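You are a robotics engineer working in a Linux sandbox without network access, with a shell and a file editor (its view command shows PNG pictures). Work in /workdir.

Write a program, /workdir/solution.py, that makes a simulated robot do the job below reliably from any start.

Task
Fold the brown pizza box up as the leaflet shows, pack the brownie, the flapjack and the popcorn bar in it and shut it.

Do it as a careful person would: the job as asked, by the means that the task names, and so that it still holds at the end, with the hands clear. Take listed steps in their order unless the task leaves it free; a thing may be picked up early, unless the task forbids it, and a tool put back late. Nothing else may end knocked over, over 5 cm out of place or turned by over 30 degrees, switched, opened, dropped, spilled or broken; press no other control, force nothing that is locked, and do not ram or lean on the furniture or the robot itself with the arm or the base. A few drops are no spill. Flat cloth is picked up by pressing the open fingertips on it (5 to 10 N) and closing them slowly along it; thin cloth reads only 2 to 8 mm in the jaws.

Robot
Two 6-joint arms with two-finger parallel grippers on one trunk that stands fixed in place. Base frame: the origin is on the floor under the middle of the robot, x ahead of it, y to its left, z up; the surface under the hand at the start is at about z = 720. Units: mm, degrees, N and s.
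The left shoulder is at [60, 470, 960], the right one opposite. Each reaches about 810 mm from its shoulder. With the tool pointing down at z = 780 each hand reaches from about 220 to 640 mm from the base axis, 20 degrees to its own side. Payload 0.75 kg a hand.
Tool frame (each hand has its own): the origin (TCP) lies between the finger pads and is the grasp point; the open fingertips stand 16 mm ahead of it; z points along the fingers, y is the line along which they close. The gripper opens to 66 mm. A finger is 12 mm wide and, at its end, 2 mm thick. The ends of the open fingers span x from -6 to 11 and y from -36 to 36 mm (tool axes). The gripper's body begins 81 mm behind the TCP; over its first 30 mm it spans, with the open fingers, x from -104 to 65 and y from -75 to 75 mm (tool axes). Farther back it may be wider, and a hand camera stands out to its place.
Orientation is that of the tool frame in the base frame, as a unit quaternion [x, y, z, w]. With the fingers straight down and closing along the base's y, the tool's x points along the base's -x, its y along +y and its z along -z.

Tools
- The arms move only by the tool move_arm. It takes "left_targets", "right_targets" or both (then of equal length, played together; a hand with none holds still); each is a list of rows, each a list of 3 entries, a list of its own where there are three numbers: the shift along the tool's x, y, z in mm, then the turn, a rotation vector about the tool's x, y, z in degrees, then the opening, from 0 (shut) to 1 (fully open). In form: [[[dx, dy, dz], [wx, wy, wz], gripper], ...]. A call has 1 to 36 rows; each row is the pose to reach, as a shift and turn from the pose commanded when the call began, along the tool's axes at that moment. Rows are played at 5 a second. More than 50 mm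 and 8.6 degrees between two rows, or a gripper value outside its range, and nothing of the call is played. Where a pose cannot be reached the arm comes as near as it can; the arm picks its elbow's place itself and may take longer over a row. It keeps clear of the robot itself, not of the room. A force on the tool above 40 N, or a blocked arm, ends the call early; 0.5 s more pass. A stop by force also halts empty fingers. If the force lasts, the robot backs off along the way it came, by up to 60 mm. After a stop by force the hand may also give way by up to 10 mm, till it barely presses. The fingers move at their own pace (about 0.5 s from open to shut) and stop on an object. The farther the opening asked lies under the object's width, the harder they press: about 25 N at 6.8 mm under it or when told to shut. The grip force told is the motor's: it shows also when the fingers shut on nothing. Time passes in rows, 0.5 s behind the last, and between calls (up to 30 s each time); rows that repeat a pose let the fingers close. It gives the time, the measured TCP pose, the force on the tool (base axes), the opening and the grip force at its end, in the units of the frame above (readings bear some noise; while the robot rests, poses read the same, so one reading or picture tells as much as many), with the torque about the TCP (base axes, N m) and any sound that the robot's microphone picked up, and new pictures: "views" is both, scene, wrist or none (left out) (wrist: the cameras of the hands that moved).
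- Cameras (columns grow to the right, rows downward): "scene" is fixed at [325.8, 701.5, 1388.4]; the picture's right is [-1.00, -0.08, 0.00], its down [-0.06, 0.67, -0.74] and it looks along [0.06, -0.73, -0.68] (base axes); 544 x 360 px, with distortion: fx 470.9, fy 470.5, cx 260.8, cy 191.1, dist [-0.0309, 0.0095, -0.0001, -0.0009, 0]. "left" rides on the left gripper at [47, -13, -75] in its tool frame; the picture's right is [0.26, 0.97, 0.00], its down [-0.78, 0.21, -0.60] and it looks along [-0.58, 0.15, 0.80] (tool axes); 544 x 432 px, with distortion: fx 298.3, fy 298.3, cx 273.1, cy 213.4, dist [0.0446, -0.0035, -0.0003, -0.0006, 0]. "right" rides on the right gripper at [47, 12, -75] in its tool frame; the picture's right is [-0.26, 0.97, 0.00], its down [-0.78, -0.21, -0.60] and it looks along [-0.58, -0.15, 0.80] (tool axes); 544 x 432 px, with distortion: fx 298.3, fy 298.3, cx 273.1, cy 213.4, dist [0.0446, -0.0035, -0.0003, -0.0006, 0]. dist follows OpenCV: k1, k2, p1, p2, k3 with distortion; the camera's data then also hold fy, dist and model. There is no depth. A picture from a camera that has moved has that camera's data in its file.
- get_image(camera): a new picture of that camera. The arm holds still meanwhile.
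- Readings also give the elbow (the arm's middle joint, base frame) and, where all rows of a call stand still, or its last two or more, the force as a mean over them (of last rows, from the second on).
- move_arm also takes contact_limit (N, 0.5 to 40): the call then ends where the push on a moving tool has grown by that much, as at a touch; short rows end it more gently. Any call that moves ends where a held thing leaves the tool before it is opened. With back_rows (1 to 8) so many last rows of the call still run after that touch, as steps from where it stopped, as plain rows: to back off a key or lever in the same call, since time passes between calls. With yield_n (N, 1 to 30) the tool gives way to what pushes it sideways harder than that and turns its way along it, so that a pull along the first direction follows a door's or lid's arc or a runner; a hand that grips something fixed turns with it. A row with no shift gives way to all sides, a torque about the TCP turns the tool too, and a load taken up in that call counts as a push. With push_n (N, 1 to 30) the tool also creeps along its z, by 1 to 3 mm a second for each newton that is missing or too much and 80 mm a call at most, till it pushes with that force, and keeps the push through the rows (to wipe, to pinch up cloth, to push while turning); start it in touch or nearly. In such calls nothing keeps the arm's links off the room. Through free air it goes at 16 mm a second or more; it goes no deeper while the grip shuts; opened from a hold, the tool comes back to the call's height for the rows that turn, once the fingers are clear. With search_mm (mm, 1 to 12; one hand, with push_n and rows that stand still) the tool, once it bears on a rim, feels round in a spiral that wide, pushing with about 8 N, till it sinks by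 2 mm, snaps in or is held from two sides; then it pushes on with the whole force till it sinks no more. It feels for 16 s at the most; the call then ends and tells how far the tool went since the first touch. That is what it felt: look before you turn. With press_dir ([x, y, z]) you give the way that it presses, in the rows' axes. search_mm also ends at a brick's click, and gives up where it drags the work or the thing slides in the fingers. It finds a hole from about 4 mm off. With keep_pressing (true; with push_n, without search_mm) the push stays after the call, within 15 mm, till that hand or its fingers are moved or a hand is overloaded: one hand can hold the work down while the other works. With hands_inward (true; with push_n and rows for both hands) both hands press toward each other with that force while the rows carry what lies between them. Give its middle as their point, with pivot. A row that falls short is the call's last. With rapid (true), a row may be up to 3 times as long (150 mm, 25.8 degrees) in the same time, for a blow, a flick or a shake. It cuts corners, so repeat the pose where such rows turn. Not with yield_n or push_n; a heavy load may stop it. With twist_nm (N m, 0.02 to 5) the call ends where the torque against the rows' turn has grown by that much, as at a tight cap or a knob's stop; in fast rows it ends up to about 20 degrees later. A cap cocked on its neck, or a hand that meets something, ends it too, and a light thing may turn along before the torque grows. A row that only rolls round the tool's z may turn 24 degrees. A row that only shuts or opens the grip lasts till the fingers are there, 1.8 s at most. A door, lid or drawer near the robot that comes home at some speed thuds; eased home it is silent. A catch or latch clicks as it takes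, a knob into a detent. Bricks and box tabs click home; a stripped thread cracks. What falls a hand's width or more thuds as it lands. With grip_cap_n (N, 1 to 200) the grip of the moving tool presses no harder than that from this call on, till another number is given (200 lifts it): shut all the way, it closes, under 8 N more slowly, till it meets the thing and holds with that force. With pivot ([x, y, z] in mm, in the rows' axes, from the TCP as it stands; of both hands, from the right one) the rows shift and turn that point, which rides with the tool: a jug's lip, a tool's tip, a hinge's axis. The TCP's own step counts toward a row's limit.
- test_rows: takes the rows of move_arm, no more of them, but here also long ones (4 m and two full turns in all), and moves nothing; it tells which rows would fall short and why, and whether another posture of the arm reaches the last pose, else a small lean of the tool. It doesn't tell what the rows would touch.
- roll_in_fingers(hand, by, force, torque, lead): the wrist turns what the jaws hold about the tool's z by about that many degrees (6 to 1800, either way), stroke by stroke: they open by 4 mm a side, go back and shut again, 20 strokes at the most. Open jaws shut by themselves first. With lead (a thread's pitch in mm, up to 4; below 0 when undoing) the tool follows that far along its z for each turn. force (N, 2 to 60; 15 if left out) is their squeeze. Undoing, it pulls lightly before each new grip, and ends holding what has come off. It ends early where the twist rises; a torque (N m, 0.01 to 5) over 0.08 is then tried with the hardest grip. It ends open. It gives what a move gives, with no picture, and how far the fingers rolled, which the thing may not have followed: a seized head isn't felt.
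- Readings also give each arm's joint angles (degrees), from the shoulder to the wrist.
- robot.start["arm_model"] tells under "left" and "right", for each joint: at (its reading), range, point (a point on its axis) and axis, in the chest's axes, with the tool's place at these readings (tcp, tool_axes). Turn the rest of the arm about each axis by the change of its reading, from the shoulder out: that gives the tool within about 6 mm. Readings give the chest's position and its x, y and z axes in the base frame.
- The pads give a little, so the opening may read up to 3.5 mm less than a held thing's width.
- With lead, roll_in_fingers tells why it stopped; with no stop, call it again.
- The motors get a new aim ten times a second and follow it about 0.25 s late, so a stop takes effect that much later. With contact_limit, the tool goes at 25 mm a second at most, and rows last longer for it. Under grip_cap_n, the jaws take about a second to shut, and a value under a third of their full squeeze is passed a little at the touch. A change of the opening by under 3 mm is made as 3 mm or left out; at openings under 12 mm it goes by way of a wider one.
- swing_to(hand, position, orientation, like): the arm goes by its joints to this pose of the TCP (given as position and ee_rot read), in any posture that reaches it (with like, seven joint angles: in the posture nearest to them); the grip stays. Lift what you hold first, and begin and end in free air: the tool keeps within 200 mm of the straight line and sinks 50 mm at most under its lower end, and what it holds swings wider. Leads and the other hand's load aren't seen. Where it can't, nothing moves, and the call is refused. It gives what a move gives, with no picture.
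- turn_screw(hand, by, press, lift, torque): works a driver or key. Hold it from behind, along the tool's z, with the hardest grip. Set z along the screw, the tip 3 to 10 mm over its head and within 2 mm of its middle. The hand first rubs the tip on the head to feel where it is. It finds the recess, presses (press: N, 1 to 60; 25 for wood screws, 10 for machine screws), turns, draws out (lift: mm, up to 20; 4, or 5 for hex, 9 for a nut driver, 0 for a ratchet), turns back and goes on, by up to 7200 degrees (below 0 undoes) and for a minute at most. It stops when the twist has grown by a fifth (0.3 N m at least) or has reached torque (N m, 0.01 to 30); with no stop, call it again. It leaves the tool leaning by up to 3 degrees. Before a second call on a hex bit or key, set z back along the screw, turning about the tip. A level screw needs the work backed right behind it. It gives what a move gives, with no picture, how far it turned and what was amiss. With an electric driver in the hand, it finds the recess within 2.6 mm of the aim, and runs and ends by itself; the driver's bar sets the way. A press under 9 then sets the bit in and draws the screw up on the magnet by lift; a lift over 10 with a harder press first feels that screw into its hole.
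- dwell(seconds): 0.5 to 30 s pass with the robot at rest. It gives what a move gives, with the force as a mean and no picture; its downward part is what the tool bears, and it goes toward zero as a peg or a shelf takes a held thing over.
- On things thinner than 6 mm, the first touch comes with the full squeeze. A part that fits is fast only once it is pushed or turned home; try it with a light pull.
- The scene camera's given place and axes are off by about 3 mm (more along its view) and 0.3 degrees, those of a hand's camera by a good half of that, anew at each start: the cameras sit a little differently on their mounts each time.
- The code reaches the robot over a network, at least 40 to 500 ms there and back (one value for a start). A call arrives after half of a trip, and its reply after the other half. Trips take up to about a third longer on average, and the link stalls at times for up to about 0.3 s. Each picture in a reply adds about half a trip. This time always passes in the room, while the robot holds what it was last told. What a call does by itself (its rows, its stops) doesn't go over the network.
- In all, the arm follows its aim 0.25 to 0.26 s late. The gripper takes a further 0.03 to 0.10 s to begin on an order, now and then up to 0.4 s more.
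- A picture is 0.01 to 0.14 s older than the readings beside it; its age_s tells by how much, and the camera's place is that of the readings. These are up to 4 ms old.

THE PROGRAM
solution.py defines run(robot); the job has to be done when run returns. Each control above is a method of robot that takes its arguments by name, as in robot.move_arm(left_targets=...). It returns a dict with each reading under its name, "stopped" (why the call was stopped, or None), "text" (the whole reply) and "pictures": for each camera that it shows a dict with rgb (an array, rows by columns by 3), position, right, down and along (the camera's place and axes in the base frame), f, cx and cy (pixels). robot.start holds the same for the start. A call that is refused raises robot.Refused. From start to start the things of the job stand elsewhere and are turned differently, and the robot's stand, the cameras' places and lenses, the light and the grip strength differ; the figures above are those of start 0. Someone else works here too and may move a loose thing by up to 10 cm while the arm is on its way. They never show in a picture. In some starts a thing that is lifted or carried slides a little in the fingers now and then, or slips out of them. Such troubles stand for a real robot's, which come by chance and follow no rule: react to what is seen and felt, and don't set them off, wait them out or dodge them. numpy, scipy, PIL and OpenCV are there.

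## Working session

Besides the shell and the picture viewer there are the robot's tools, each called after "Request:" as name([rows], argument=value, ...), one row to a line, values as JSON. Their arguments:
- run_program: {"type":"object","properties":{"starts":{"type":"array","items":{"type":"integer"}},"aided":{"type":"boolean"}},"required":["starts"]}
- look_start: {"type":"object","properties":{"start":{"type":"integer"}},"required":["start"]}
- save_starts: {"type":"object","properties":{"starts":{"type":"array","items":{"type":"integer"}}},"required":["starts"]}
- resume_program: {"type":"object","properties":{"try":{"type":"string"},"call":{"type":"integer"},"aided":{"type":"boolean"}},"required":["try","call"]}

Start 0 reads:
time: 0.0
left_position: [365.4, 203.8, 1045.5]
left_ee_rot: [0.002, 1.0, 0.006, -0.008]
left_wrist_force: [0.0, 0.5, -1.3]
left_torque: [0.02, 0.04, 0.02]
left_grip_width: 66.0
left_gripper_force: 0.1
left_joint angles: [41.0, 9.7, 0.0, 80.5, 0.1, 91.1, 40.8]
left_elbow: [142.0, 398.0, 1246.2]
right_position: [342.4, -81.0, 978.3]
right_ee_rot: [-0.003, 1.0, -0.01, -0.007]
right_wrist_force: [-0.2, -0.2, 1.1]
right_torque: [-0.03, 0.01, 0.03]
right_grip_width: 66.0
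right_gripper_force: 0.1
right_joint angles: [54.0, 26.3, 0.0, 68.4, 0.1, 86.7, 53.6]
right_elbow: [170.0, -319.1, 1203.0]
chest position: [0.1, 0.0, 959.9]
chest axes: [[1.0, 0.0, 0.0], [0.0, 1.0, 0.0], [0.0, 0.0, 1.0]]
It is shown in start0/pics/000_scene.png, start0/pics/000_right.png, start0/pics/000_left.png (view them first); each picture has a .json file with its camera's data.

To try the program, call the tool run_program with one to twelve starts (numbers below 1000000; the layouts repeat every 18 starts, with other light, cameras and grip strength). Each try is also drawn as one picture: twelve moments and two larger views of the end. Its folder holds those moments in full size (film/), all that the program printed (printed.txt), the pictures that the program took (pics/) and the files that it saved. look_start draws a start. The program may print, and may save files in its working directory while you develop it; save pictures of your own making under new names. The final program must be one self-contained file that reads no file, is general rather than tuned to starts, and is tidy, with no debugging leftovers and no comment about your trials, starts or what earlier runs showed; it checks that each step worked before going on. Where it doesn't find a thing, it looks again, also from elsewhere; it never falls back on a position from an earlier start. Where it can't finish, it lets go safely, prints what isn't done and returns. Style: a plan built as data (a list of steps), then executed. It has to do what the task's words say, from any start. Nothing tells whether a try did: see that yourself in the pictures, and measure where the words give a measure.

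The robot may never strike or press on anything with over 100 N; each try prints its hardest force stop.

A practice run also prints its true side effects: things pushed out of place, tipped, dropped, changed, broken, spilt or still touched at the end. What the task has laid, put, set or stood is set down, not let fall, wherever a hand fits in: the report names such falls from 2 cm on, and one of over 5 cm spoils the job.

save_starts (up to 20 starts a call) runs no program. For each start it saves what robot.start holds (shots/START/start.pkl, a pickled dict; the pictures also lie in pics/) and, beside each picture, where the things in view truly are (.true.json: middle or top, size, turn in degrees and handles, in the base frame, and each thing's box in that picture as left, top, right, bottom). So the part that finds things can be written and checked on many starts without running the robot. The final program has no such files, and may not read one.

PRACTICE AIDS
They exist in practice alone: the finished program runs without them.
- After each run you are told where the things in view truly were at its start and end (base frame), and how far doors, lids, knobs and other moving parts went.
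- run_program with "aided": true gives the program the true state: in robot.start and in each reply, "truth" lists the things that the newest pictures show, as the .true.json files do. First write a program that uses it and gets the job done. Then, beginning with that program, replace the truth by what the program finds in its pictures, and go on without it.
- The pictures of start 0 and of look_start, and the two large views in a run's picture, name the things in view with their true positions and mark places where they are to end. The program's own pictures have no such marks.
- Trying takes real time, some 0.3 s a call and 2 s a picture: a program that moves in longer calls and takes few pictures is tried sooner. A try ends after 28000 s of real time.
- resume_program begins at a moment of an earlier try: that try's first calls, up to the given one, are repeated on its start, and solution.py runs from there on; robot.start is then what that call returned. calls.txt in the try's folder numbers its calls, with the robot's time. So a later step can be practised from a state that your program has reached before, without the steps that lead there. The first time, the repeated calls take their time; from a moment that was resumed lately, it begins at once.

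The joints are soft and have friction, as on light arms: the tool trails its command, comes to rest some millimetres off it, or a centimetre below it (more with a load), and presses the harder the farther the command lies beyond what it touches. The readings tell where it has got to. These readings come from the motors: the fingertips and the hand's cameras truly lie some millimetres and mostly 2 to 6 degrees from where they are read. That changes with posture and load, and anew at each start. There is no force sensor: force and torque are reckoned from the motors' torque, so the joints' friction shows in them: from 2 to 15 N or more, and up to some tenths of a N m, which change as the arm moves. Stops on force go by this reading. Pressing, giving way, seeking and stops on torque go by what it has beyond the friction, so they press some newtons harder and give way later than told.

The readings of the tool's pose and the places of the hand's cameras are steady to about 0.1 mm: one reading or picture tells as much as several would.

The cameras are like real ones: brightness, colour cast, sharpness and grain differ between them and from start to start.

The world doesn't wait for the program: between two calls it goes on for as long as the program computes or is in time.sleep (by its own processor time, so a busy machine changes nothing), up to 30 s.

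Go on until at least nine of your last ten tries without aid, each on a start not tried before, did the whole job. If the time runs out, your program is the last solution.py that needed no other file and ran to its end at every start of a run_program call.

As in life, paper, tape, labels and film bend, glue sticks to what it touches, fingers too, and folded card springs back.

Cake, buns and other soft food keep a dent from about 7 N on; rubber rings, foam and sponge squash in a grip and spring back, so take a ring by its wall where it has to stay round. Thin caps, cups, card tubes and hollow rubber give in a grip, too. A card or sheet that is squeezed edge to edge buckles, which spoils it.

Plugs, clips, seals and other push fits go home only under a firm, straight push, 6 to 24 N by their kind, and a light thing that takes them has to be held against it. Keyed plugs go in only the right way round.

```bash
cd /workdir && ls -laR . | head -50 && cat start0/pics/*.json && nproc && free -g && python3 -c "import sys; print(sys.version)"; pip list 2>/dev/null | head -60
```

```text
.:
total 16
drwxr-xr-x  4 agent agent 4096 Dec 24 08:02 .
drwxr-xr-x 22 root  root  4096 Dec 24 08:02 ..
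drwxr-xr-x  2 agent agent 4096 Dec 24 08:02 pics
drwxr-xr-x  3 agent agent 4096 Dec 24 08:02 start0

./pics:
total 8
drwxr-xr-x 2 agent agent 4096 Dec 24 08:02 .
drwxr-xr-x 4 agent agent 4096 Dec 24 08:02 ..

./start0:
total 12
drwxr-xr-x 3 agent agent 4096 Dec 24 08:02 .
drwxr-xr-x 4 agent agent 4096 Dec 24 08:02 ..
drwxr-xr-x 2 agent agent 4096 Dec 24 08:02 pics

./start0/pics:
total 960
drwxr-xr-x 2 agent agent   4096 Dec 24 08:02 .
drwxr-xr-x 3 agent agent   4096 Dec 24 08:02 ..
-rw-r--r-- 1 agent agent    272 Jan  1  1970 000_left.json
-rw-r--r-- 1 agent agent 282893 Jan  1  1970 000_left.png
-rw-r--r-- 1 agent agent    278 Jan  1  1970 000_right.json
-rw-r--r-- 1 agent agent 359577 Jan  1  1970 000_right.png
-rw-r--r-- 1 agent agent    277 Jan  1  1970 000_scene.json
-rw-r--r-- 1 agent agent 312248 Jan  1  1970 000_scene.png
{"position": [317.7, 191.0, 1121.4], "right": [-0.2526, 0.9675, 0.0169], "down": [0.7864, 0.1951, 0.5861], "along": [0.5638, 0.1613, -0.81], "f": 298.3, "cx": 273.1, "cy": 213.4, "fy": 298.3, "dist": [0.0446, -0.0035, -0.0003, -0.0006, 0], "model": "radial", "age_s": 0.1}{"position": [297.1, -66.8, 1054.7], "right": [0.2502, 0.9679, -0.0215], "down": [0.7858, -0.1901, 0.5886], "along": [0.5656, -0.1641, -0.8081], "f": 298.3, "cx": 273.1, "cy": 213.4, "fy": 298.3, "dist": [0.0446, -0.0035, -0.0003, -0.0006, 0], "model": "radial", "age_s": 0.098}{"position": [325.8, 701.5, 1388.4], "right": [-0.9965, -0.0831, 0.0], "down": [-0.0562, 0.6744, -0.7362], "along": [0.0612, -0.7337, -0.6768], "f": 470.9, "cx": 260.8, "cy": 191.1, "fy": 470.5, "dist": [-0.0309, 0.0095, -0.0001, -0.0009, 0], "model": "radial", "age_s": 0.113}2
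               total        used        free      shared  buff/cache   available
Mem:               3           0           3           0           0           3
Swap:              0           0           0
3.13.15 (main, Aug  5 2026, 12:25:43) [GCC 15.3.0]
```

View /workdir/start0/pics/000_scene.png

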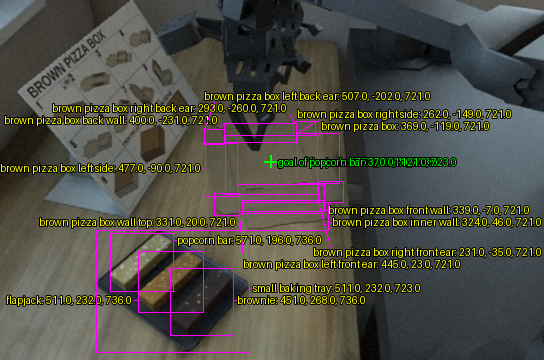

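View /workdir/start0/pics/000_right.png

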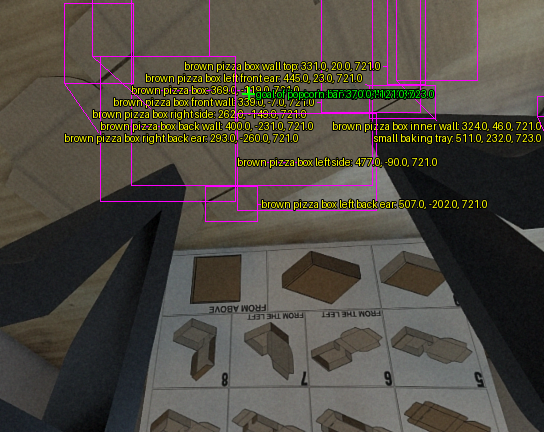

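View /workdir/start0/pics/000_left.png

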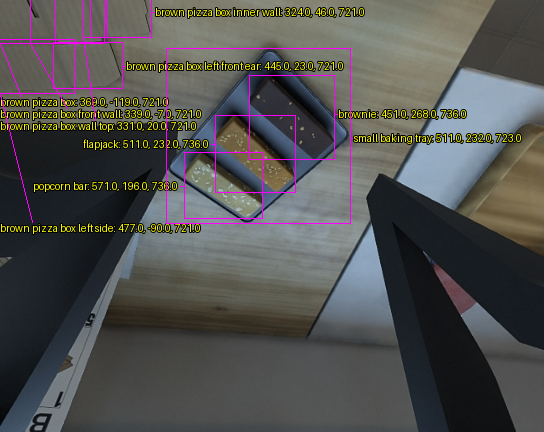

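Request:
save_starts(starts=[0,1,2,3,4,5,6,7,8,9,10,11,12,13,14,15,16,17])

```text
shots/0: start.pkl, pics/000_scene.true.json, pics/000_right.true.json, pics/000_left.true.json
shots/1: start.pkl, pics/000_scene.true.json, pics/000_right.true.json, pics/000_left.true.json
shots/2: start.pkl, pics/000_scene.true.json, pics/000_right.true.json, pics/000_left.true.json
shots/3: start.pkl, pics/000_scene.true.json, pics/000_right.true.json, pics/000_left.true.json
shots/4: start.pkl, pics/000_scene.true.json, pics/000_right.true.json, pics/000_left.true.json
shots/5: start.pkl, pics/000_scene.true.json, pics/000_right.true.json, pics/000_left.true.json
shots/6: start.pkl, pics/000_scene.true.json, pics/000_right.true.json, pics/000_left.true.json
shots/7: start.pkl, pics/000_scene.true.json, pics/000_right.true.json, pics/000_left.true.json
shots/8: start.pkl, pics/000_scene.true.json, pics/000_right.true.json, pics/000_left.true.json
shots/9: start.pkl, pics/000_scene.true.json, pics/000_right.true.json, pics/000_left.true.json
shots/10: start.pkl, pics/000_scene.true.json, pics/000_right.true.json, pics/000_left.true.json
shots/11: start.pkl, pics/000_scene.true.json, pics/000_right.true.json, pics/000_left.true.json
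shots/12: start.pkl, pics/000_scene.true.json, pics/000_right.true.json, pics/000_left.true.json
shots/13: start.pkl, pics/000_scene.true.json, pics/000_right.true.json, pics/000_left.true.json
shots/14: start.pkl, pics/000_scene.true.json, pics/000_right.true.json, pics/000_left.true.json
shots/15: start.pkl, pics/000_scene.true.json, pics/000_right.true.json, pics/000_left.true.json
shots/16: start.pkl, pics/000_scene.true.json, pics/000_right.true.json, pics/000_left.true.json
shots/17: start.pkl, pics/000_scene.true.json, pics/000_right.true.json, pics/000_left.true.json
```

```bash
cd /workdir && ls -R shots/0 && cat shots/0/pics/000_scene.true.json && python3 -c "
import pickle
d=pickle.load(open('shots/0/start.pkl','rb'))
for k,v in d.items():
    if k=='pictures':
        for c,p in v.items():
            print(c,{kk:(vv if kk!='rgb' else vv.shape) for kk,vv in p.items()})
    else: print(k,repr(v))
import cv2, scipy, numpy, PIL
print(cv2.__version__, scipy.__version__, numpy.__version__, PIL.__version__)
"; python3 -c "import matplotlib; print(matplotlib.__version__)"; python3 -c "import mujoco"; python3 -c "import sklearn"; which gcc g++
```

```text
shots/0:
pics
start.pkl

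shots/0/pics:
000_left.json
000_left.png
000_left.true.json
000_right.json
000_right.png
000_right.true.json
000_scene.json
000_scene.png
000_scene.true.json
{"time_s": 0.0, "things": [{"name": "brown pizza box", "centre": [369.0, -119.0, 721.0], "size": [173.0, 183.0, 3.0], "yaw": -165.0, "tilt": 0, "foot_top_z": [720.0, 723.0], "box": [225, 135, 317, 194]}, {"name": "brownie", "centre": [451.0, 268.0, 736.0], "size": [118.0, 38.0, 24.0], "yaw": -119.0, "tilt": 0, "foot_top_z": [724.0, 748.0], "box": [170, 268, 233, 335]}, {"name": "brown pizza box inside", "top": [370.0, -121.0, 723.0], "size": [146.0, 146.0], "yaw": -165.0}, {"name": "flapjack", "centre": [511.0, 232.0, 736.0], "size": [118.0, 38.0, 24.0], "yaw": -123.0, "tilt": 0, "foot_top_z": [724.0, 748.0], "box": [138, 251, 203, 312]}, {"name": "popcorn bar", "centre": [571.0, 196.0, 736.0], "size": [118.0, 38.0, 24.0], "yaw": -120.0, "tilt": 0, "foot_top_z": [724.0, 748.0], "box": [110, 233, 173, 291]}, {"name": "brown pizza box front wall", "centre": [339.0, -7.0, 721.0], "moves": "turns", "axis": [0.96, 0.26, 0.0], "pivot": [345.0, -31.0, 721.0], "now": -0.0, "shut_open": [90.0, 0.0], "box": [237, 184, 324, 211]}, {"name": "brown pizza box wall top", "centre": [331.0, 20.0, 721.0], "moves": "turns", "axis": [0.96, 0.26, 0.0], "pivot": [332.0, 16.0, 721.0], "now": -0.0, "shut_open": [90.0, 0.0], "box": [242, 200, 323, 213]}, {"name": "brown pizza box right side", "centre": [262.0, -149.0, 721.0], "moves": "turns", "axis": [-0.26, 0.96, 0.0], "pivot": [286.0, -142.0, 721.0], "now": 0.0, "shut_open": [90.0, 0.0], "box": [297, 133, 339, 183]}, {"name": "brown pizza box right front ear", "centre": [231.0, -35.0, 721.0], "handles": [[229.0, -12.0, 721.0]], "moves": "turns", "axis": [0.96, 0.26, 0.0], "pivot": [238.0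, -64.0, 721.0], "now": -0.0, "shut_open": [90.0, 0.0], "box": [318, 181, 343, 202]}, {"name": "brown pizza box inner wall", "centre": [324.0, 46.0, 721.0], "handles": [[320.0, 62.0, 721.0]], "moves": "turns", "axis": [0.96, 0.26, 0.0], "pivot": [330.0, 23.0, 721.0], "now": 0.0, "shut_open": [90.0, 0.0], "box": [243, 202, 328, 230]}, {"name": "brown pizza box left side", "centre": [477.0, -90.0, 721.0], "moves": "turns", "axis": [0.26, -0.96, 0.0], "pivot": [453.0, -96.0, 721.0], "now": 0.0, "shut_open": [90.0, 0.0], "box": [205, 143, 237, 196]}, {"name": "brown pizza box left front ear", "centre": [445.0, 23.0, 721.0], "handles": [[430.0, 43.0, 721.0]], "moves": "turns", "axis": [0.96, 0.26, 0.0], "pivot": [454.0, -5.0, 721.0], "now": -0.0, "shut_open": [90.0, 0.0], "box": [214, 193, 239, 215]}, {"name": "brown pizza box back wall", "centre": [400.0, -231.0, 721.0], "moves": "turns", "axis": [-0.96, -0.26, 0.0], "pivot": [393.0, -208.0, 721.0], "now": -0.0, "shut_open": [90.0, 0.0], "box": [224, 123, 296, 142]}, {"name": "brown pizza box right back ear", "centre": [293.0, -260.0, 721.0], "handles": [[302.0, -279.0, 721.0]], "moves": "turns", "axis": [-0.96, -0.26, 0.0], "pivot": [285.0, -234.0, 721.0], "now": 0.0, "shut_open": [90.0, 0.0], "box": [293, 121, 315, 135]}, {"name": "brown pizza box left back ear", "centre": [507.0, -202.0, 721.0], "handles": [[503.0, -224.0, 721.0]], "moves": "turns", "axis": [-0.96, -0.26, 0.0], "pivot": [500.0, -175.0, 721.0], "now": 0.0, "shut_open": [90.0, 0.0], "box": [204, 129, 224, 144]}, {"name": "small baking tray", "centre": [511.0, 232.0, 723.0], "size": [160.0, 220.0, 7.0], "yaw": -121.0, "tilt": 0, "foot_top_z": [720.0, 727.0], "box": [96, 230, 249, 352]}]}stopped None
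text 'time: 0.0\nleft_position: [365.4, 203.8, 1045.5]\nleft_ee_rot: [0.002, 1.0, 0.006, -0.008]\nleft_wrist_force: [0.0, 0.5, -1.3]\nleft_torque: [0.02, 0.04, 0.02]\nleft_grip_width: 66.0\nleft_gripper_force: 0.1\nleft_joint angles: [41.0, 9.7, 0.0, 80.5, 0.1, 91.1, 40.8]\nleft_elbow: [142.0, 398.0, 1246.2]\nright_position: [342.4, -81.0, 978.3]\nright_ee_rot: [-0.003, 1.0, -0.01, -0.007]\nright_wrist_force: [-0.2, -0.2, 1.1]\nright_torque: [-0.03, 0.01, 0.03]\nright_grip_width: 66.0\nright_gripper_force: 0.1\nright_joint angles: [54.0, 26.3, 0.0, 68.4, 0.1, 86.7, 53.6]\nright_elbow: [170.0, -319.1, 1203.0]\nchest position: [0.1, 0.0, 959.9]\nchest axes: [[1.0, 0.0, 0.0], [0.0, 1.0, 0.0], [0.0, 0.0, 1.0]]'
time 0.0
left_position [365.4, 203.8, 1045.5]
left_ee_rot [0.002, 1.0, 0.006, -0.008]
left_wrist_force [0.0, 0.5, -1.3]
left_torque [0.02, 0.04, 0.02]
left_grip_width 66.0
left_gripper_force 0.1
left_joint angles [41.0, 9.7, 0.0, 80.5, 0.1, 91.1, 40.8]
left_elbow [142.0, 398.0, 1246.2]
right_position [342.4, -81.0, 978.3]
right_ee_rot [-0.003, 1.0, -0.01, -0.007]
right_wrist_force [-0.2, -0.2, 1.1]
right_torque [-0.03, 0.01, 0.03]
right_grip_width 66.0
right_gripper_force 0.1
right_joint angles [54.0, 26.3, 0.0, 68.4, 0.1, 86.7, 53.6]
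right_elbow [170.0, -319.1, 1203.0]
chest position [0.1, 0.0, 959.9]
chest axes [[1.0, 0.0, 0.0], [0.0, 1.0, 0.0], [0.0, 0.0, 1.0]]
scene {'position': array([ 325.8,  701.5, 1388.4]), 'right': array([-0.9965, -0.0831,  0.    ]), 'down': array([-0.0562,  0.6744, -0.7362]), 'along': array([ 0.0612, -0.7337, -0.6768]), 'f': 470.9, 'cx': 260.8, 'cy': 191.1, 'fy': 470.5, 'dist': array([-0.0309,  0.0095, -0.0001, -0.0009,  0.    ]), 'model': 'radial', 'age_s': 0.113, 'rgb': (360, 544, 3)}
right {'position': array([ 297.1,  -66.8, 1054.7]), 'right': array([ 0.2502,  0.9679, -0.0215]), 'down': array([ 0.7858, -0.1901,  0.5886]), 'along': array([ 0.5656, -0.1641, -0.8081]), 'f': 298.3, 'cx': 273.1, 'cy': 213.4, 'fy': 298.3, 'dist': array([ 0.0446, -0.0035, -0.0003, -0.0006,  0.    ]), 'model': 'radial', 'age_s': 0.098, 'rgb': (432, 544, 3)}
left {'position': array([ 317.7,  191. , 1121.4]), 'right': array([-0.2526,  0.9675,  0.0169]), 'down': array([0.7864, 0.1951, 0.5861]), 'along': array([ 0.5638,  0.1613, -0.81  ]), 'f': 298.3, 'cx': 273.1, 'cy': 213.4, 'fy': 298.3, 'dist': array([ 0.0446, -0.0035, -0.0003, -0.0006,  0.    ]), 'model': 'radial', 'age_s': 0.1, 'rgb': (432, 544, 3)}
arm_model {'left': {'at': [41.04, 9.66, 0.01, 80.46, 0.1, 91.09, 40.82], 'range': [[-175.0, 175.0], [-104.0, 70.0], [0.0, 0.0], [2.0, 178.0], [-175.0, 175.0], [-105.0, 126.0], [-175.0, 175.0]], 'point': [[60.0, 470.0, -48.0], [60.0, 470.0, 0.0], [60.0, 470.0, 0.0], [142.3, 398.4, 285.8], [293.1, 267.1, 285.3], [368.5, 201.4, 285.1], [366.8, 202.8, 180.4]], 'axis': [[0.0, 0.0, -1.0], [0.6565, 0.7543, 0.0], [0.0, 0.0, 0.0], [0.6565, 0.7543, 0.0], [-0.7543, 0.6565, 0.0022], [0.6565, 0.7543, -0.0017], [0.0171, -0.0126, 0.9998]], 'slides': [False, False, False, False, False, False, False], 'tcp': [365.2,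 204.0, 85.4], 'tool_axes': [[-0.9999, 0.003, 0.0163], [0.0032, 0.9999, 0.0125], [-0.0163, 0.0126, -0.9998]]}, 'right': {'at': [54.01, 26.32, 0.0, 68.36, 0.09, 86.69, 53.6], 'range': [[-175.0, 175.0], [-104.0, 70.0], [0.0, 0.0], [2.0, 178.0], [-175.0, 175.0], [-105.0, 126.0], [-175.0, 175.0]], 'point': [[60.0, -470.0, -48.1], [60.0, -470.0, 0.0], [60.0, -470.0, 0.0], [169.5, -319.2, 242.5], [286.7, -157.9, 226.2], [345.3, -77.3, 218.0], [343.7, -79.2, 113.3]], 'axis': [[0.0, 0.0, 1.0], [-0.8091, 0.5877, 0.0], [0.0, 0.0, 0.0], [-0.8091, 0.5877, 0.0], [0.5857, 0.8064, -0.0816], [-0.809, 0.5878, 0.0015], [-0.0153, -0.0184, -0.9997]], 'slides': [False, False, False, False, False, False, False], 'tcp': [342.3, -81.0, 18.4], 'tool_axes': [[-0.9999, -0.0061, 0.0146], [-0.0063, 0.9998, -0.0184], [-0.0145, -0.0184, -0.9997]]}}
4.12.0 1.16.1 2.3.5 12.3.0Traceback (most recent call last):
  File "<string>", line 1, in <module>
    import matplotlib; print(matplotlib.__version__)
    ^^^^^^^^^^^^^^^^^
ModuleNotFoundError: No module named 'matplotlib'
Traceback (most recent call last):
  File "<string>", line 1, in <module>
    import sklearn
ModuleNotFoundError: No module named 'sklearn'
which: no gcc in (/usr/local/sbin:/usr/local/bin:/usr/sbin:/usr/bin:/sbin:/bin)
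which: no g++ in (/usr/local/sbin:/usr/local/bin:/usr/sbin:/usr/bin:/sbin:/bin)
```

View /workdir/shots/0/pics/000_scene.png

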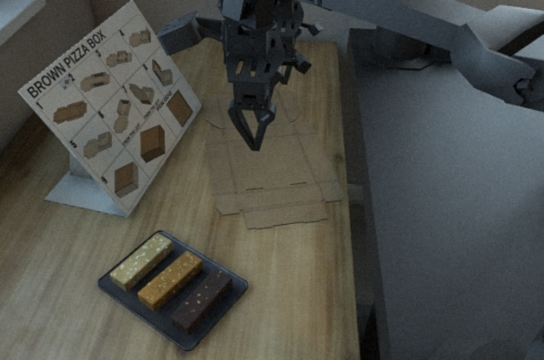

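```bash
cd /workdir && mkdir -p tmp && cat > tmp/mont.py <<'E'
import cv2, numpy as np, sys
def mont(files, out, cols=3, scale=1.0, labels=None):
    ims=[cv2.imread(f) if isinstance(f,str) else f for f in files]
    h=max(i.shape[0] for i in ims); w=max(i.shape[1] for i in ims)
    rows=(len(ims)+cols-1)//cols
    M=np.zeros((rows*h,cols*w,3),np.uint8)
    for k,i in enumerate(ims):
        M[k//cols*h:k//cols*h+i.shape[0],k%cols*w:k%cols*w+i.shape[1]]=i
        lab=labels[k] if labels else (files[k].split('/')[-1] if isinstance(files[k],str) else str(k))
        cv2.putText(M,str(lab),(k%cols*w+4,k//cols*h+16),0,0.55,(0,255,255),1)
    if scale!=1: M=cv2.resize(M,None,fx=scale,fy=scale,interpolation=cv2.INTER_CUBIC if scale>1 else cv2.INTER_AREA)
    cv2.imwrite(out,M)
E
cd /workdir && python3 -c "
import sys; sys.path.insert(0,'tmp')
from mont import *
mont([f'shots/{i}/pics/000_scene.png' for i in range(9)],'tmp/a.png',labels=range(9))
mont([f'shots/{i}/pics/000_scene.png' for i in range(9,18)],'tmp/b.png',labels=range(9,18))
import json
for i in range(18):
    T={}
    for c in ['scene','left','right']:
        for t in json.load(open(f'shots/{i}/pics/000_{c}.true.json'))['things']: T[t['name']]=t
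    print(i,[(n,t.get('centre'),t.get('size'),t.get('yaw')) for n,t in T.items() if 'moves' not in t])
    if i<3 or len(T)>17: print('   ',[n[16:] for n,t in T.items() if 'moves' in t])
"
```

```text
0 [('brown pizza box', [369.0, -119.0, 721.0], [173.0, 183.0, 3.0], -165.0), ('brownie', [451.0, 268.0, 736.0], [118.0, 38.0, 24.0], -119.0), ('brown pizza box inside', None, [146.0, 146.0], -165.0), ('flapjack', [511.0, 232.0, 736.0], [118.0, 38.0, 24.0], -123.0), ('popcorn bar', [571.0, 196.0, 736.0], [118.0, 38.0, 24.0], -120.0), ('small baking tray', [511.0, 232.0, 723.0], [160.0, 220.0, 7.0], -121.0)]
    ['front wall', 'wall top', 'right side', 'right front ear', 'inner wall', 'left side', 'left front ear', 'back wall', 'right back ear', 'left back ear']
1 [('brown pizza box', [275.0, -86.0, 721.0], [173.0, 183.0, 3.0], -162.0), ('brownie', [420.0, 151.0, 736.0], [118.0, 38.0, 24.0], -5.0), ('brown pizza box inside', None, [146.0, 146.0], -162.0), ('flapjack', [429.0, 220.0, 736.0], [118.0, 38.0, 24.0], -9.0), ('popcorn bar', [438.0, 290.0, 736.0], [118.0, 38.0, 24.0], -6.0), ('small baking tray', [429.0, 220.0, 723.0], [160.0, 220.0, 7.0], -7.0)]
    ['left side', 'left front ear', 'front wall', 'left back ear', 'wall top', 'back wall', 'inner wall', 'right side', 'right back ear', 'left lid wing']
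2 [('brown pizza box', [298.0, -31.0, 721.0], [173.0, 183.0, 3.0], 176.0), ('brownie', [450.0, 343.0, 736.0], [118.0, 38.0, 24.0], 71.0), ('brown pizza box inside', None, [146.0, 146.0], 176.0), ('flapjack', [385.0, 369.0, 736.0], [118.0, 38.0, 24.0], 67.0), ('popcorn bar', [319.0, 394.0, 736.0], [118.0, 38.0, 24.0], 70.0), ('small baking tray', [385.0, 369.0, 723.0], [160.0, 220.0, 7.0], 69.0)]
    ['front wall', 'wall top', 'right side', 'right front ear', 'inner wall', 'left side', 'left front ear', 'back wall', 'right back ear', 'left back ear']
3 [('brown pizza box', [330.0, -104.0, 721.0], [173.0, 183.0, 3.0], 158.0), ('brownie', [428.0, 330.0, 736.0], [118.0, 38.0, 24.0], -155.0), ('brown pizza box inside', None, [146.0, 146.0], 158.0), ('flapjack', [456.0, 265.0, 736.0], [118.0, 38.0, 24.0], -159.0), ('popcorn bar', [484.0, 201.0, 736.0], [118.0, 38.0, 24.0], -156.0), ('small baking tray', [456.0, 265.0, 723.0], [160.0, 220.0, 7.0], -157.0)]
4 [('brown pizza box', [356.0, -246.0, 721.0], [173.0, 183.0, 3.0], -166.0), ('brownie', [484.0, 246.0, 736.0], [118.0, 38.0, 24.0], 162.0), ('brown pizza box inside', None, [146.0, 146.0], -166.0), ('flapjack', [460.0, 180.0, 736.0], [118.0, 38.0, 24.0], 158.0), ('popcorn bar', [436.0, 114.0, 736.0], [118.0, 38.0, 24.0], 161.0), ('small baking tray', [460.0, 180.0, 723.0], [160.0, 220.0, 7.0], 160.0)]
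5 [('brown pizza box', [291.0, -183.0, 721.0], [173.0, 183.0, 3.0], -160.0), ('brownie', [431.0, 243.0, 736.0], [118.0, 38.0, 24.0], 135.0), ('brown pizza box inside', None, [146.0, 146.0], -160.0), ('flapjack', [380.0, 195.0, 736.0], [118.0, 38.0, 24.0], 131.0), ('popcorn bar', [329.0, 147.0, 736.0], [118.0, 38.0, 24.0], 134.0), ('leaflet', [620.0, -257.0, 853.0], [420.0, 193.0, 265.0], -96.0)]
6 [('brown pizza box', [306.0, -83.0, 721.0], [173.0, 183.0, 3.0], -153.0), ('brownie', [392.0, 375.0, 736.0], [118.0, 38.0, 24.0], 109.0), ('brown pizza box inside', None, [146.0, 146.0], -153.0), ('flapjack', [325.0, 355.0, 736.0], [118.0, 38.0, 24.0], 104.0), ('popcorn bar', [258.0, 335.0, 736.0], [118.0, 38.0, 24.0], 107.0), ('small baking tray', [325.0, 355.0, 723.0], [160.0, 220.0, 7.0], 106.0), ('leaflet', [609.0, -11.0, 853.0], [420.0, 193.0, 265.0], -82.0)]
7 [('brown pizza box', [298.0, 31.0, 721.0], [173.0, 183.0, 3.0], 148.0), ('brownie', [232.0, 301.0, 736.0], [118.0, 38.0, 24.0], -74.0), ('brown pizza box inside', None, [146.0, 146.0], 148.0), ('flapjack', [300.0, 318.0, 736.0], [118.0, 38.0, 24.0], -78.0), ('popcorn bar', [368.0, 335.0, 736.0], [118.0, 38.0, 24.0], -75.0), ('small baking tray', [300.0, 318.0, 723.0], [160.0, 220.0, 7.0], -76.0), ('leaflet', [596.0, -35.0, 853.0], [420.0, 193.0, 265.0], -93.0)]
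8 [('brown pizza box', [327.0, -141.0, 721.0], [173.0, 183.0, 3.0], 154.0), ('brownie', [301.0, 289.0, 736.0], [118.0, 38.0, 24.0], -130.0), ('brown pizza box inside', None, [146.0, 146.0], 154.0), ('flapjack', [354.0, 243.0, 736.0], [118.0, 38.0, 24.0], -134.0), ('popcorn bar', [406.0, 196.0, 736.0], [118.0, 38.0, 24.0], -131.0), ('small baking tray', [354.0, 243.0, 723.0], [160.0, 220.0, 7.0], -132.0), ('leaflet', [632.0, -166.0, 853.0], [420.0, 193.0, 265.0], -88.0)]
9 [('brown pizza box', [382.0, -154.0, 721.0], [173.0, 183.0, 3.0], 170.0), ('brownie', [358.0, 233.0, 736.0], [118.0, 38.0, 24.0], -87.0), ('brown pizza box inside', None, [146.0, 146.0], 170.0), ('flapjack', [428.0, 234.0, 736.0], [118.0, 38.0, 24.0], -91.0), ('popcorn bar', [498.0, 235.0, 736.0], [118.0, 38.0, 24.0], -88.0)]
10 [('brown pizza box', [418.0, -117.0, 721.0], [173.0, 183.0, 3.0], 167.0), ('brownie', [455.0, 348.0, 736.0], [118.0, 38.0, 24.0], -121.0), ('brown pizza box inside', None, [146.0, 146.0], 167.0), ('flapjack', [514.0, 310.0, 736.0], [118.0, 38.0, 24.0], -125.0), ('popcorn bar', [573.0, 272.0, 736.0], [118.0, 38.0, 24.0], -122.0), ('small baking tray', [514.0, 310.0, 723.0], [160.0, 220.0, 7.0], -123.0)]
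11 [('brown pizza box', [345.0, -84.0, 721.0], [173.0, 183.0, 3.0], 170.0), ('brownie', [389.0, 250.0, 736.0], [118.0, 38.0, 24.0], -56.0), ('brown pizza box inside', None, [146.0, 146.0], 170.0), ('flapjack', [449.0, 287.0, 736.0], [118.0, 38.0, 24.0], -60.0), ('popcorn bar', [508.0, 325.0, 736.0], [118.0, 38.0, 24.0], -57.0), ('small baking tray', [449.0, 287.0, 723.0], [160.0, 220.0, 7.0], -58.0), ('leaflet', [704.0, -103.0, 853.0], [420.0, 193.0, 265.0], -92.0)]
12 [('brown pizza box', [366.0, -72.0, 721.0], [173.0, 183.0, 3.0], -162.0), ('brownie', [421.0, 251.0, 736.0], [118.0, 38.0, 24.0], 42.0), ('brown pizza box inside', None, [146.0, 146.0], -162.0), ('flapjack', [376.0, 305.0, 736.0], [118.0, 38.0, 24.0], 38.0), ('popcorn bar', [332.0, 358.0, 736.0], [118.0, 38.0, 24.0], 41.0), ('small baking tray', [376.0, 305.0, 723.0], [160.0, 220.0, 7.0], 40.0)]
13 [('brown pizza box', [370.0, -101.0, 721.0], [173.0, 183.0, 3.0], -179.0), ('brownie', [454.0, 145.0, 736.0], [118.0, 38.0, 24.0], 4.0), ('brown pizza box inside', None, [146.0, 146.0], -179.0), ('flapjack', [452.0, 215.0, 736.0], [118.0, 38.0, 24.0], 0.0), ('popcorn bar', [450.0, 285.0, 736.0], [118.0, 38.0, 24.0], 3.0), ('small baking tray', [452.0, 215.0, 723.0], [160.0, 220.0, 7.0], 2.0)]
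14 [('brown pizza box', [326.0, -134.0, 721.0], [173.0, 183.0, 3.0], -169.0), ('brownie', [452.0, 137.0, 736.0], [118.0, 38.0, 24.0], -32.0), ('brown pizza box inside', None, [146.0, 146.0], -169.0), ('flapjack', [491.0, 195.0, 736.0], [118.0, 38.0, 24.0], -36.0), ('popcorn bar', [530.0, 253.0, 736.0], [118.0, 38.0, 24.0], -33.0), ('small baking tray', [491.0, 195.0, 723.0], [160.0, 220.0, 7.0], -34.0)]
15 [('brown pizza box', [306.0, -102.0, 721.0], [173.0, 183.0, 3.0], -173.0), ('brownie', [410.0, 308.0, 736.0], [118.0, 38.0, 24.0], -156.0), ('brown pizza box inside', None, [146.0, 146.0], -173.0), ('flapjack', [436.0, 243.0, 736.0], [118.0, 38.0, 24.0], -160.0), ('popcorn bar', [462.0, 178.0, 736.0], [118.0, 38.0, 24.0], -157.0), ('small baking tray', [436.0, 243.0, 723.0], [160.0, 220.0, 7.0], -158.0), ('leaflet', [649.0, -148.0, 853.0], [420.0, 193.0, 265.0], -82.0)]
16 [('brown pizza box', [494.0, -207.0, 721.0], [173.0, 183.0, 3.0], 172.0), ('brownie', [539.0, 196.0, 736.0], [118.0, 38.0, 24.0], -118.0), ('brown pizza box inside', None, [146.0, 146.0], 172.0), ('flapjack', [600.0, 161.0, 736.0], [118.0, 38.0, 24.0], -122.0), ('popcorn bar', [661.0, 126.0, 736.0], [118.0, 38.0, 24.0], -119.0), ('small baking tray', [600.0, 161.0, 723.0], [160.0, 220.0, 7.0], -120.0)]
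17 [('brown pizza box', [374.0, -255.0, 721.0], [173.0, 183.0, 3.0], -164.0), ('brownie', [400.0, 74.0, 736.0], [118.0, 38.0, 24.0], -45.0), ('brown pizza box inside', None, [146.0, 146.0], -164.0), ('flapjack', [451.0, 122.0, 736.0], [118.0, 38.0, 24.0], -49.0), ('popcorn bar', [502.0, 170.0, 736.0], [118.0, 38.0, 24.0], -46.0), ('small baking tray', [451.0, 122.0, 723.0], [160.0, 220.0, 7.0], -47.0), ('leaflet', [707.0, -334.0, 853.0], [420.0, 193.0, 265.0], -86.0)]
```

View /workdir/tmp/a.png

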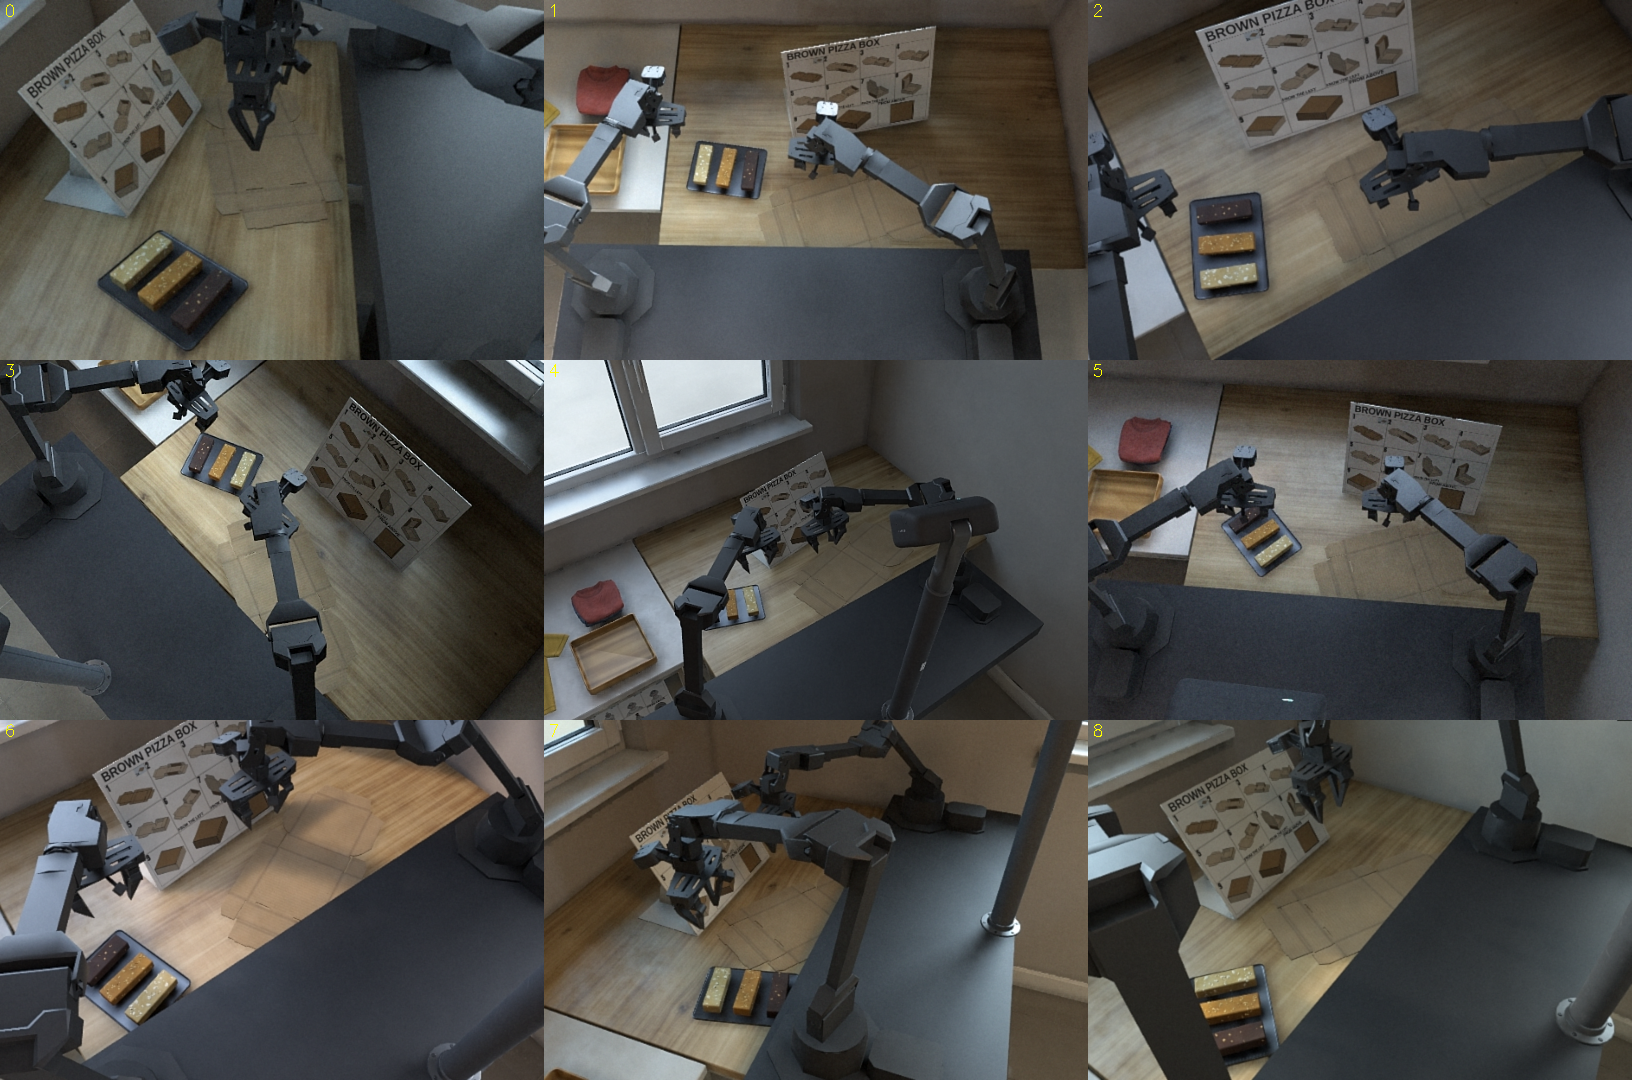

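View /workdir/tmp/b.png

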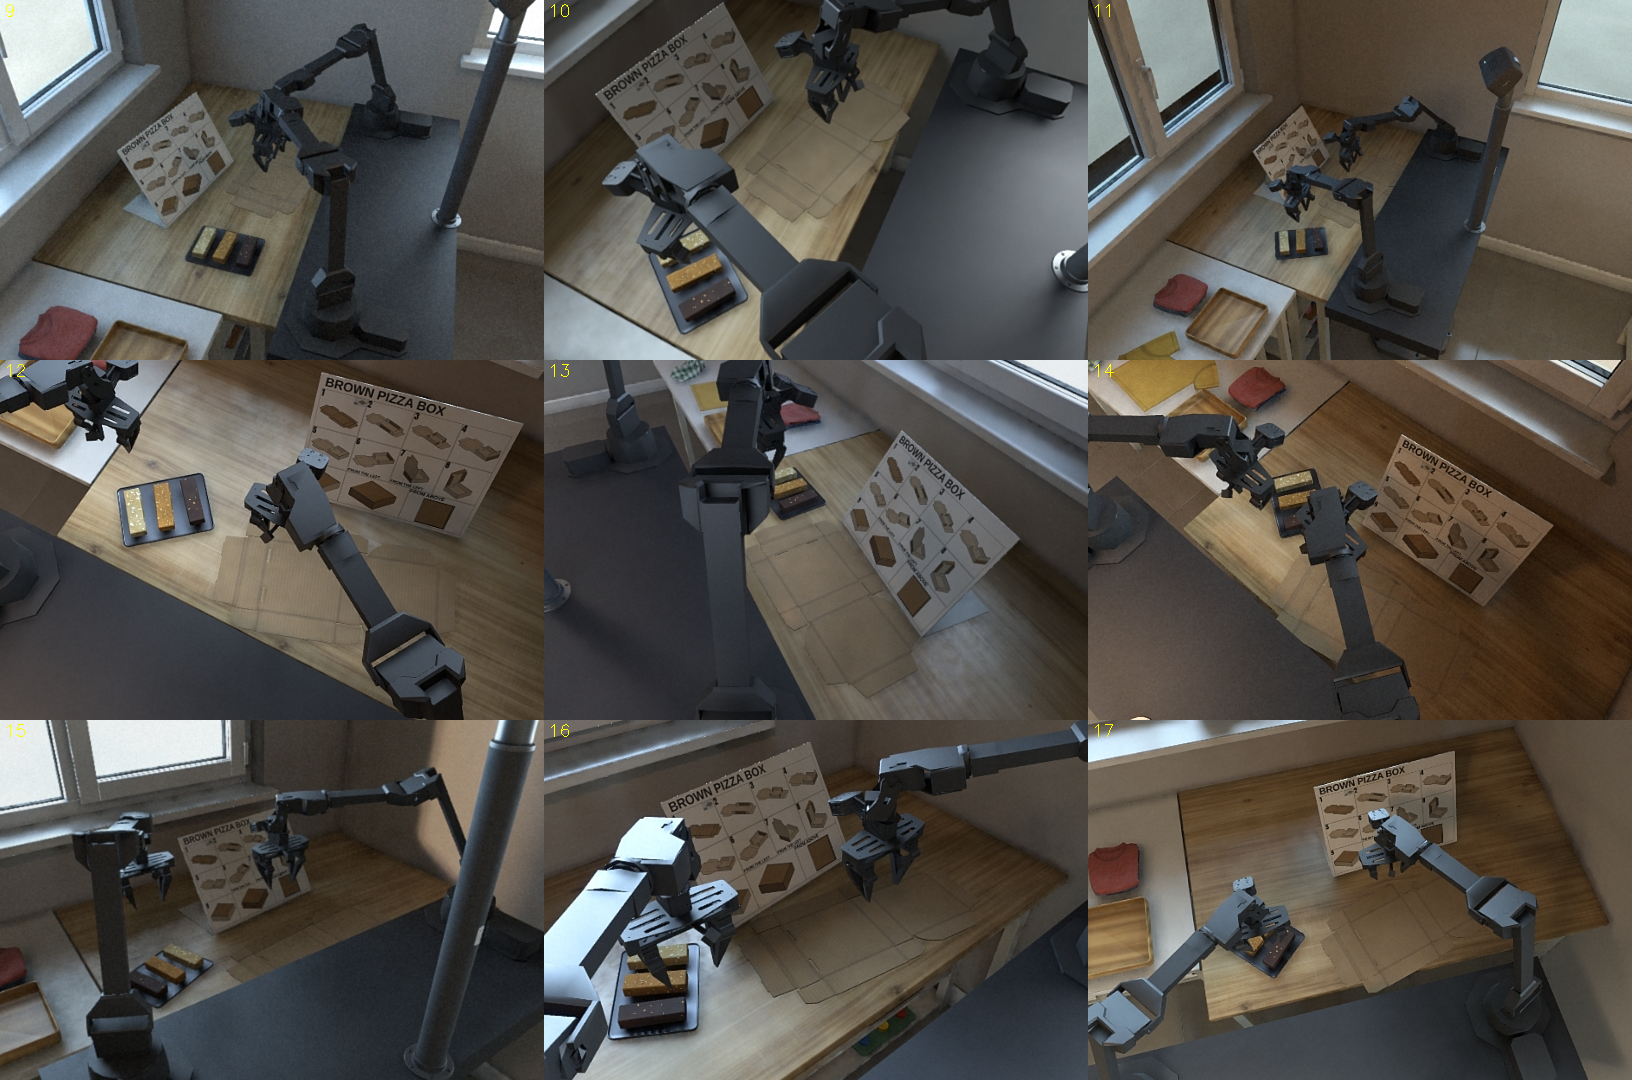

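```bash
cd /workdir && python3 -c "
import sys; sys.path.insert(0,'tmp')
from mont import *
mont([f'shots/{i}/pics/000_right.png' for i in range(12)],'tmp/a.png',labels=range(12),cols=4,scale=0.9)
import json,pickle,numpy as np
np.set_printoptions(precision=1,suppress=True)
acc={}
for i in range(18):
    T={}
    for c in ['scene','left','right']:
        for t in json.load(open(f'shots/{i}/pics/000_{c}.true.json'))['things']: T[t['name']]=t
    b=T['brown pizza box']; a=np.radians(b['yaw']); R=np.array([[np.cos(a),-np.sin(a),0],[np.sin(a),np.cos(a),0],[0,0,1]]); c=np.array(b['centre'])
    for n,t in T.items():
        if 'moves' in t:
            acc.setdefault(n,[]).append(np.r_[R.T@(t['centre']-c),R.T@(t['pivot']-c),R.T@t['axis'],R.T@(t['handles'][0]-c) if 'handles' in t else [0,0,0],t['shut_open']])
        if 'top' in t: acc.setdefault(n,[]).append(R.T@(t['top']-c))
    d=pickle.load(open(f'shots/{i}/start.pkl','rb'))
    print(i,d['left_position'],d['right_position'],d['chest position'],d['arm_model']['left']['point'][1],d['arm_model']['right']['point'][1],d['pictures']['scene']['position'],d['pictures']['scene']['f'],d['pictures']['left']['f'],d['pictures']['left']['rgb'].shape,d['left_grip_width'])
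for n,v in acc.items(): print(n[16:].ljust(18),len(v),np.mean(v,0))
"; python3 -c "import mujoco; print(mujoco.__version__)"
```

```text
0 [365.4, 203.8, 1045.5] [342.4, -81.0, 978.3] [0.1, 0.0, 959.9] [60.0, 470.0, 0.0] [60.0, -470.0, 0.0] [ 325.8  701.5 1388.4] 470.9 298.3 (432, 544, 3) 66.0
1 [429.7, 343.6, 986.4] [348.0, -53.2, 986.8] [-0.0, -0.0, 960.2] [60.0, 470.0, 0.0] [60.0, -470.0, 0.0] [ -63.9  -19.  2098.4] 489.9 298.3 (432, 544, 3) 66.0
2 [414.4, 428.4, 1000.5] [285.3, 16.7, 922.3] [-0.1, 0.3, 960.0] [60.0, 470.0, 0.0] [60.0, -470.0, 0.0] [ 126.8  210.3 1780.7] 489.9 298.3 (432, 544, 3) 66.0
3 [396.8, 269.9, 1034.1] [348.0, -45.4, 970.4] [0.0, -0.1, 960.0] [60.0, 470.0, 0.0] [60.0, -470.0, 0.0] [  44.1 -331.2 2090.7] 489.9 298.3 (432, 544, 3) 66.0
4 [330.5, 127.2, 1044.0] [275.4, -87.8, 1050.0] [-0.0, 0.1, 960.0] [60.0, 470.0, 0.0] [60.0, -470.0, 0.0] [-562.6  557.6 2143.3] 489.9 298.3 (432, 544, 3) 66.0
5 [313.7, 165.0, 1041.0] [372.8, -186.2, 946.4] [0.0, -0.0, 960.1] [60.0, 470.0, 0.0] [60.0, -470.0, 0.0] [-155.3 -121.7 2113.4] 489.9 298.3 (432, 544, 3) 65.9
6 [331.4, 323.8, 988.0] [350.6, -9.7, 971.8] [-0.1, 0.1, 960.1] [60.0, 470.0, 0.0] [60.0, -470.0, 0.0] [-180.8  397.8 1667.9] 489.9 298.3 (432, 544, 3) 66.0
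7 [349.0, 367.0, 989.1] [350.9, 12.3, 956.0] [-0.1, 0.1, 960.1] [60.0, 470.0, 0.0] [60.0, -470.0, 0.0] [ -79.1  977.5 1573.1] 489.9 298.3 (432, 544, 3) 66.1
8 [438.0, 339.7, 955.0] [341.6, -86.9, 1011.4] [-0.1, -0.1, 960.1] [60.0, 470.0, 0.0] [60.0, -470.0, 0.0] [-100.2  546.1 1427.4] 436.9 298.3 (432, 544, 3) 66.0
9 [314.7, 161.8, 1048.1] [337.7, -100.7, 924.4] [-0.1, -0.1, 959.9] [60.0, 470.0, 0.0] [60.0, -470.0, 0.0] [  -2.4 1205.  1872.1] 489.9 298.3 (432, 544, 3) 66.0
10 [427.5, 328.3, 1004.8] [349.4, -36.7, 1012.4] [0.0, -0.2, 959.9] [60.0, 470.0, 0.0] [60.0, -470.0, 0.0] [ 144.   523.3 1586. ] 408.2 298.3 (432, 544, 3) 65.9
11 [405.6, 333.8, 959.6] [350.8, -4.9, 973.6] [-0.0, -0.1, 960.0] [60.0, 470.0, 0.0] [60.0, -470.0, 0.0] [-316.5 1491.8 2267. ] 489.9 298.3 (432, 544, 3) 66.0
12 [388.1, 380.7, 957.8] [350.3, -19.5, 969.8] [0.2, 0.1, 959.9] [60.0, 470.0, 0.0] [60.0, -470.0, 0.0] [  35.6 -131.2 1781.4] 475.5 298.3 (432, 544, 3) 66.0
13 [355.7, 219.5, 960.0] [283.9, -48.9, 1049.7] [0.2, 0.0, 960.0] [60.0, 470.0, 0.0] [60.0, -470.0, 0.0] [  58.2 -677.3 1495.7] 387.1 298.3 (432, 544, 3) 65.9
14 [326.9, 133.8, 1028.5] [340.8, -88.7, 1016.3] [0.0, -0.1, 960.0] [60.0, 470.0, 0.0] [60.0, -470.0, 0.0] [ 122.7 -318.9 1750.5] 380.1 298.3 (432, 544, 3) 66.0
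15 [459.1, 256.8, 946.0] [346.2, -61.9, 958.8] [0.0, 0.0, 960.0] [60.0, 470.0, 0.0] [60.0, -470.0, 0.0] [-540.1  604.5 1538.3] 489.9 298.3 (432, 544, 3) 66.0
16 [386.0, 157.3, 970.1] [373.1, -185.5, 950.5] [-0.0, -0.1, 960.0] [60.0, 470.0, 0.0] [60.0, -470.0, 0.0] [ -51.6  311.6 1457.7] 489.9 298.3 (432, 544, 3) 65.9
17 [341.6, 87.0, 973.6] [462.3, -254.9, 953.0] [0.1, -0.1, 960.0] [60.0, 470.0, 0.0] [60.0, -470.0, 0.0] [ -91.9  -13.9 2084.4] 489.9 298.3 (432, 544, 3) 66.0
inside             18 [-0.   1.8  2. ]
front wall         18 [  -0.2 -116.2    0.    -0.1  -91.6    0.    -1.     0.     0.     0.
    0.     0.    90.     0. ]
wall top           18 [  -0.2 -144.2    0.    -0.2 -140.5    0.    -1.     0.     0.     0.
    0.     0.    90.     0. ]
right side         17 [111.1   0.    0.   86.4   0.    0.   -0.   -1.    0.    0.    0.    0.
  90.    0. ]
right front ear    12 [ 110.7 -117.8    0.   111.6  -88.1    0.    -1.     0.     0.   106.5
 -140.4    0.    90.     0. ]
inner wall         17 [  -0.  -171.5    0.    -0.3 -147.4    0.    -1.     0.     0.    -0.1
 -187.7    0.    90.     0. ]
left side          18 [-111.2    0.2    0.   -86.7    0.1    0.     0.     1.     0.     0.
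    0.     0.    90.     0. ]
left front ear     18 [-111.1 -117.5    0.  -111.9  -88.1    0.    -1.     0.     0.  -101.2
 -140.1    0.    90.     0. ]
back wall          18 [  0.  116.3   0.    0.1  91.7   0.    1.   -0.    0.    0.    0.    0.
  90.    0. ]
right back ear     14 [110.9 115.9   0.  111.6  88.3   0.    1.   -0.    0.  106.7 136.8   0.
  90.    0. ]
left back ear      16 [-111.   115.8    0.  -111.7   88.3    0.     1.     0.     0.  -101.2
  136.7    0.    90.     0. ]
left lid wing      4 [-100.5  230.6    0.   -81.6  227.5    0.     0.     1.     0.  -114.4
  241.6    0.    90.     0. ]
lid                3 [  0.3 227.4   0.   -0.1 141.    0.    1.   -0.    0.    0.    0.    0.
  90.    0. ]
right lid wing     1 [103.1 229.6   0.   84.2 226.9   0.   -0.   -1.    0.  116.7 240.6   0.
  90.    0. ]
3.10.0
```

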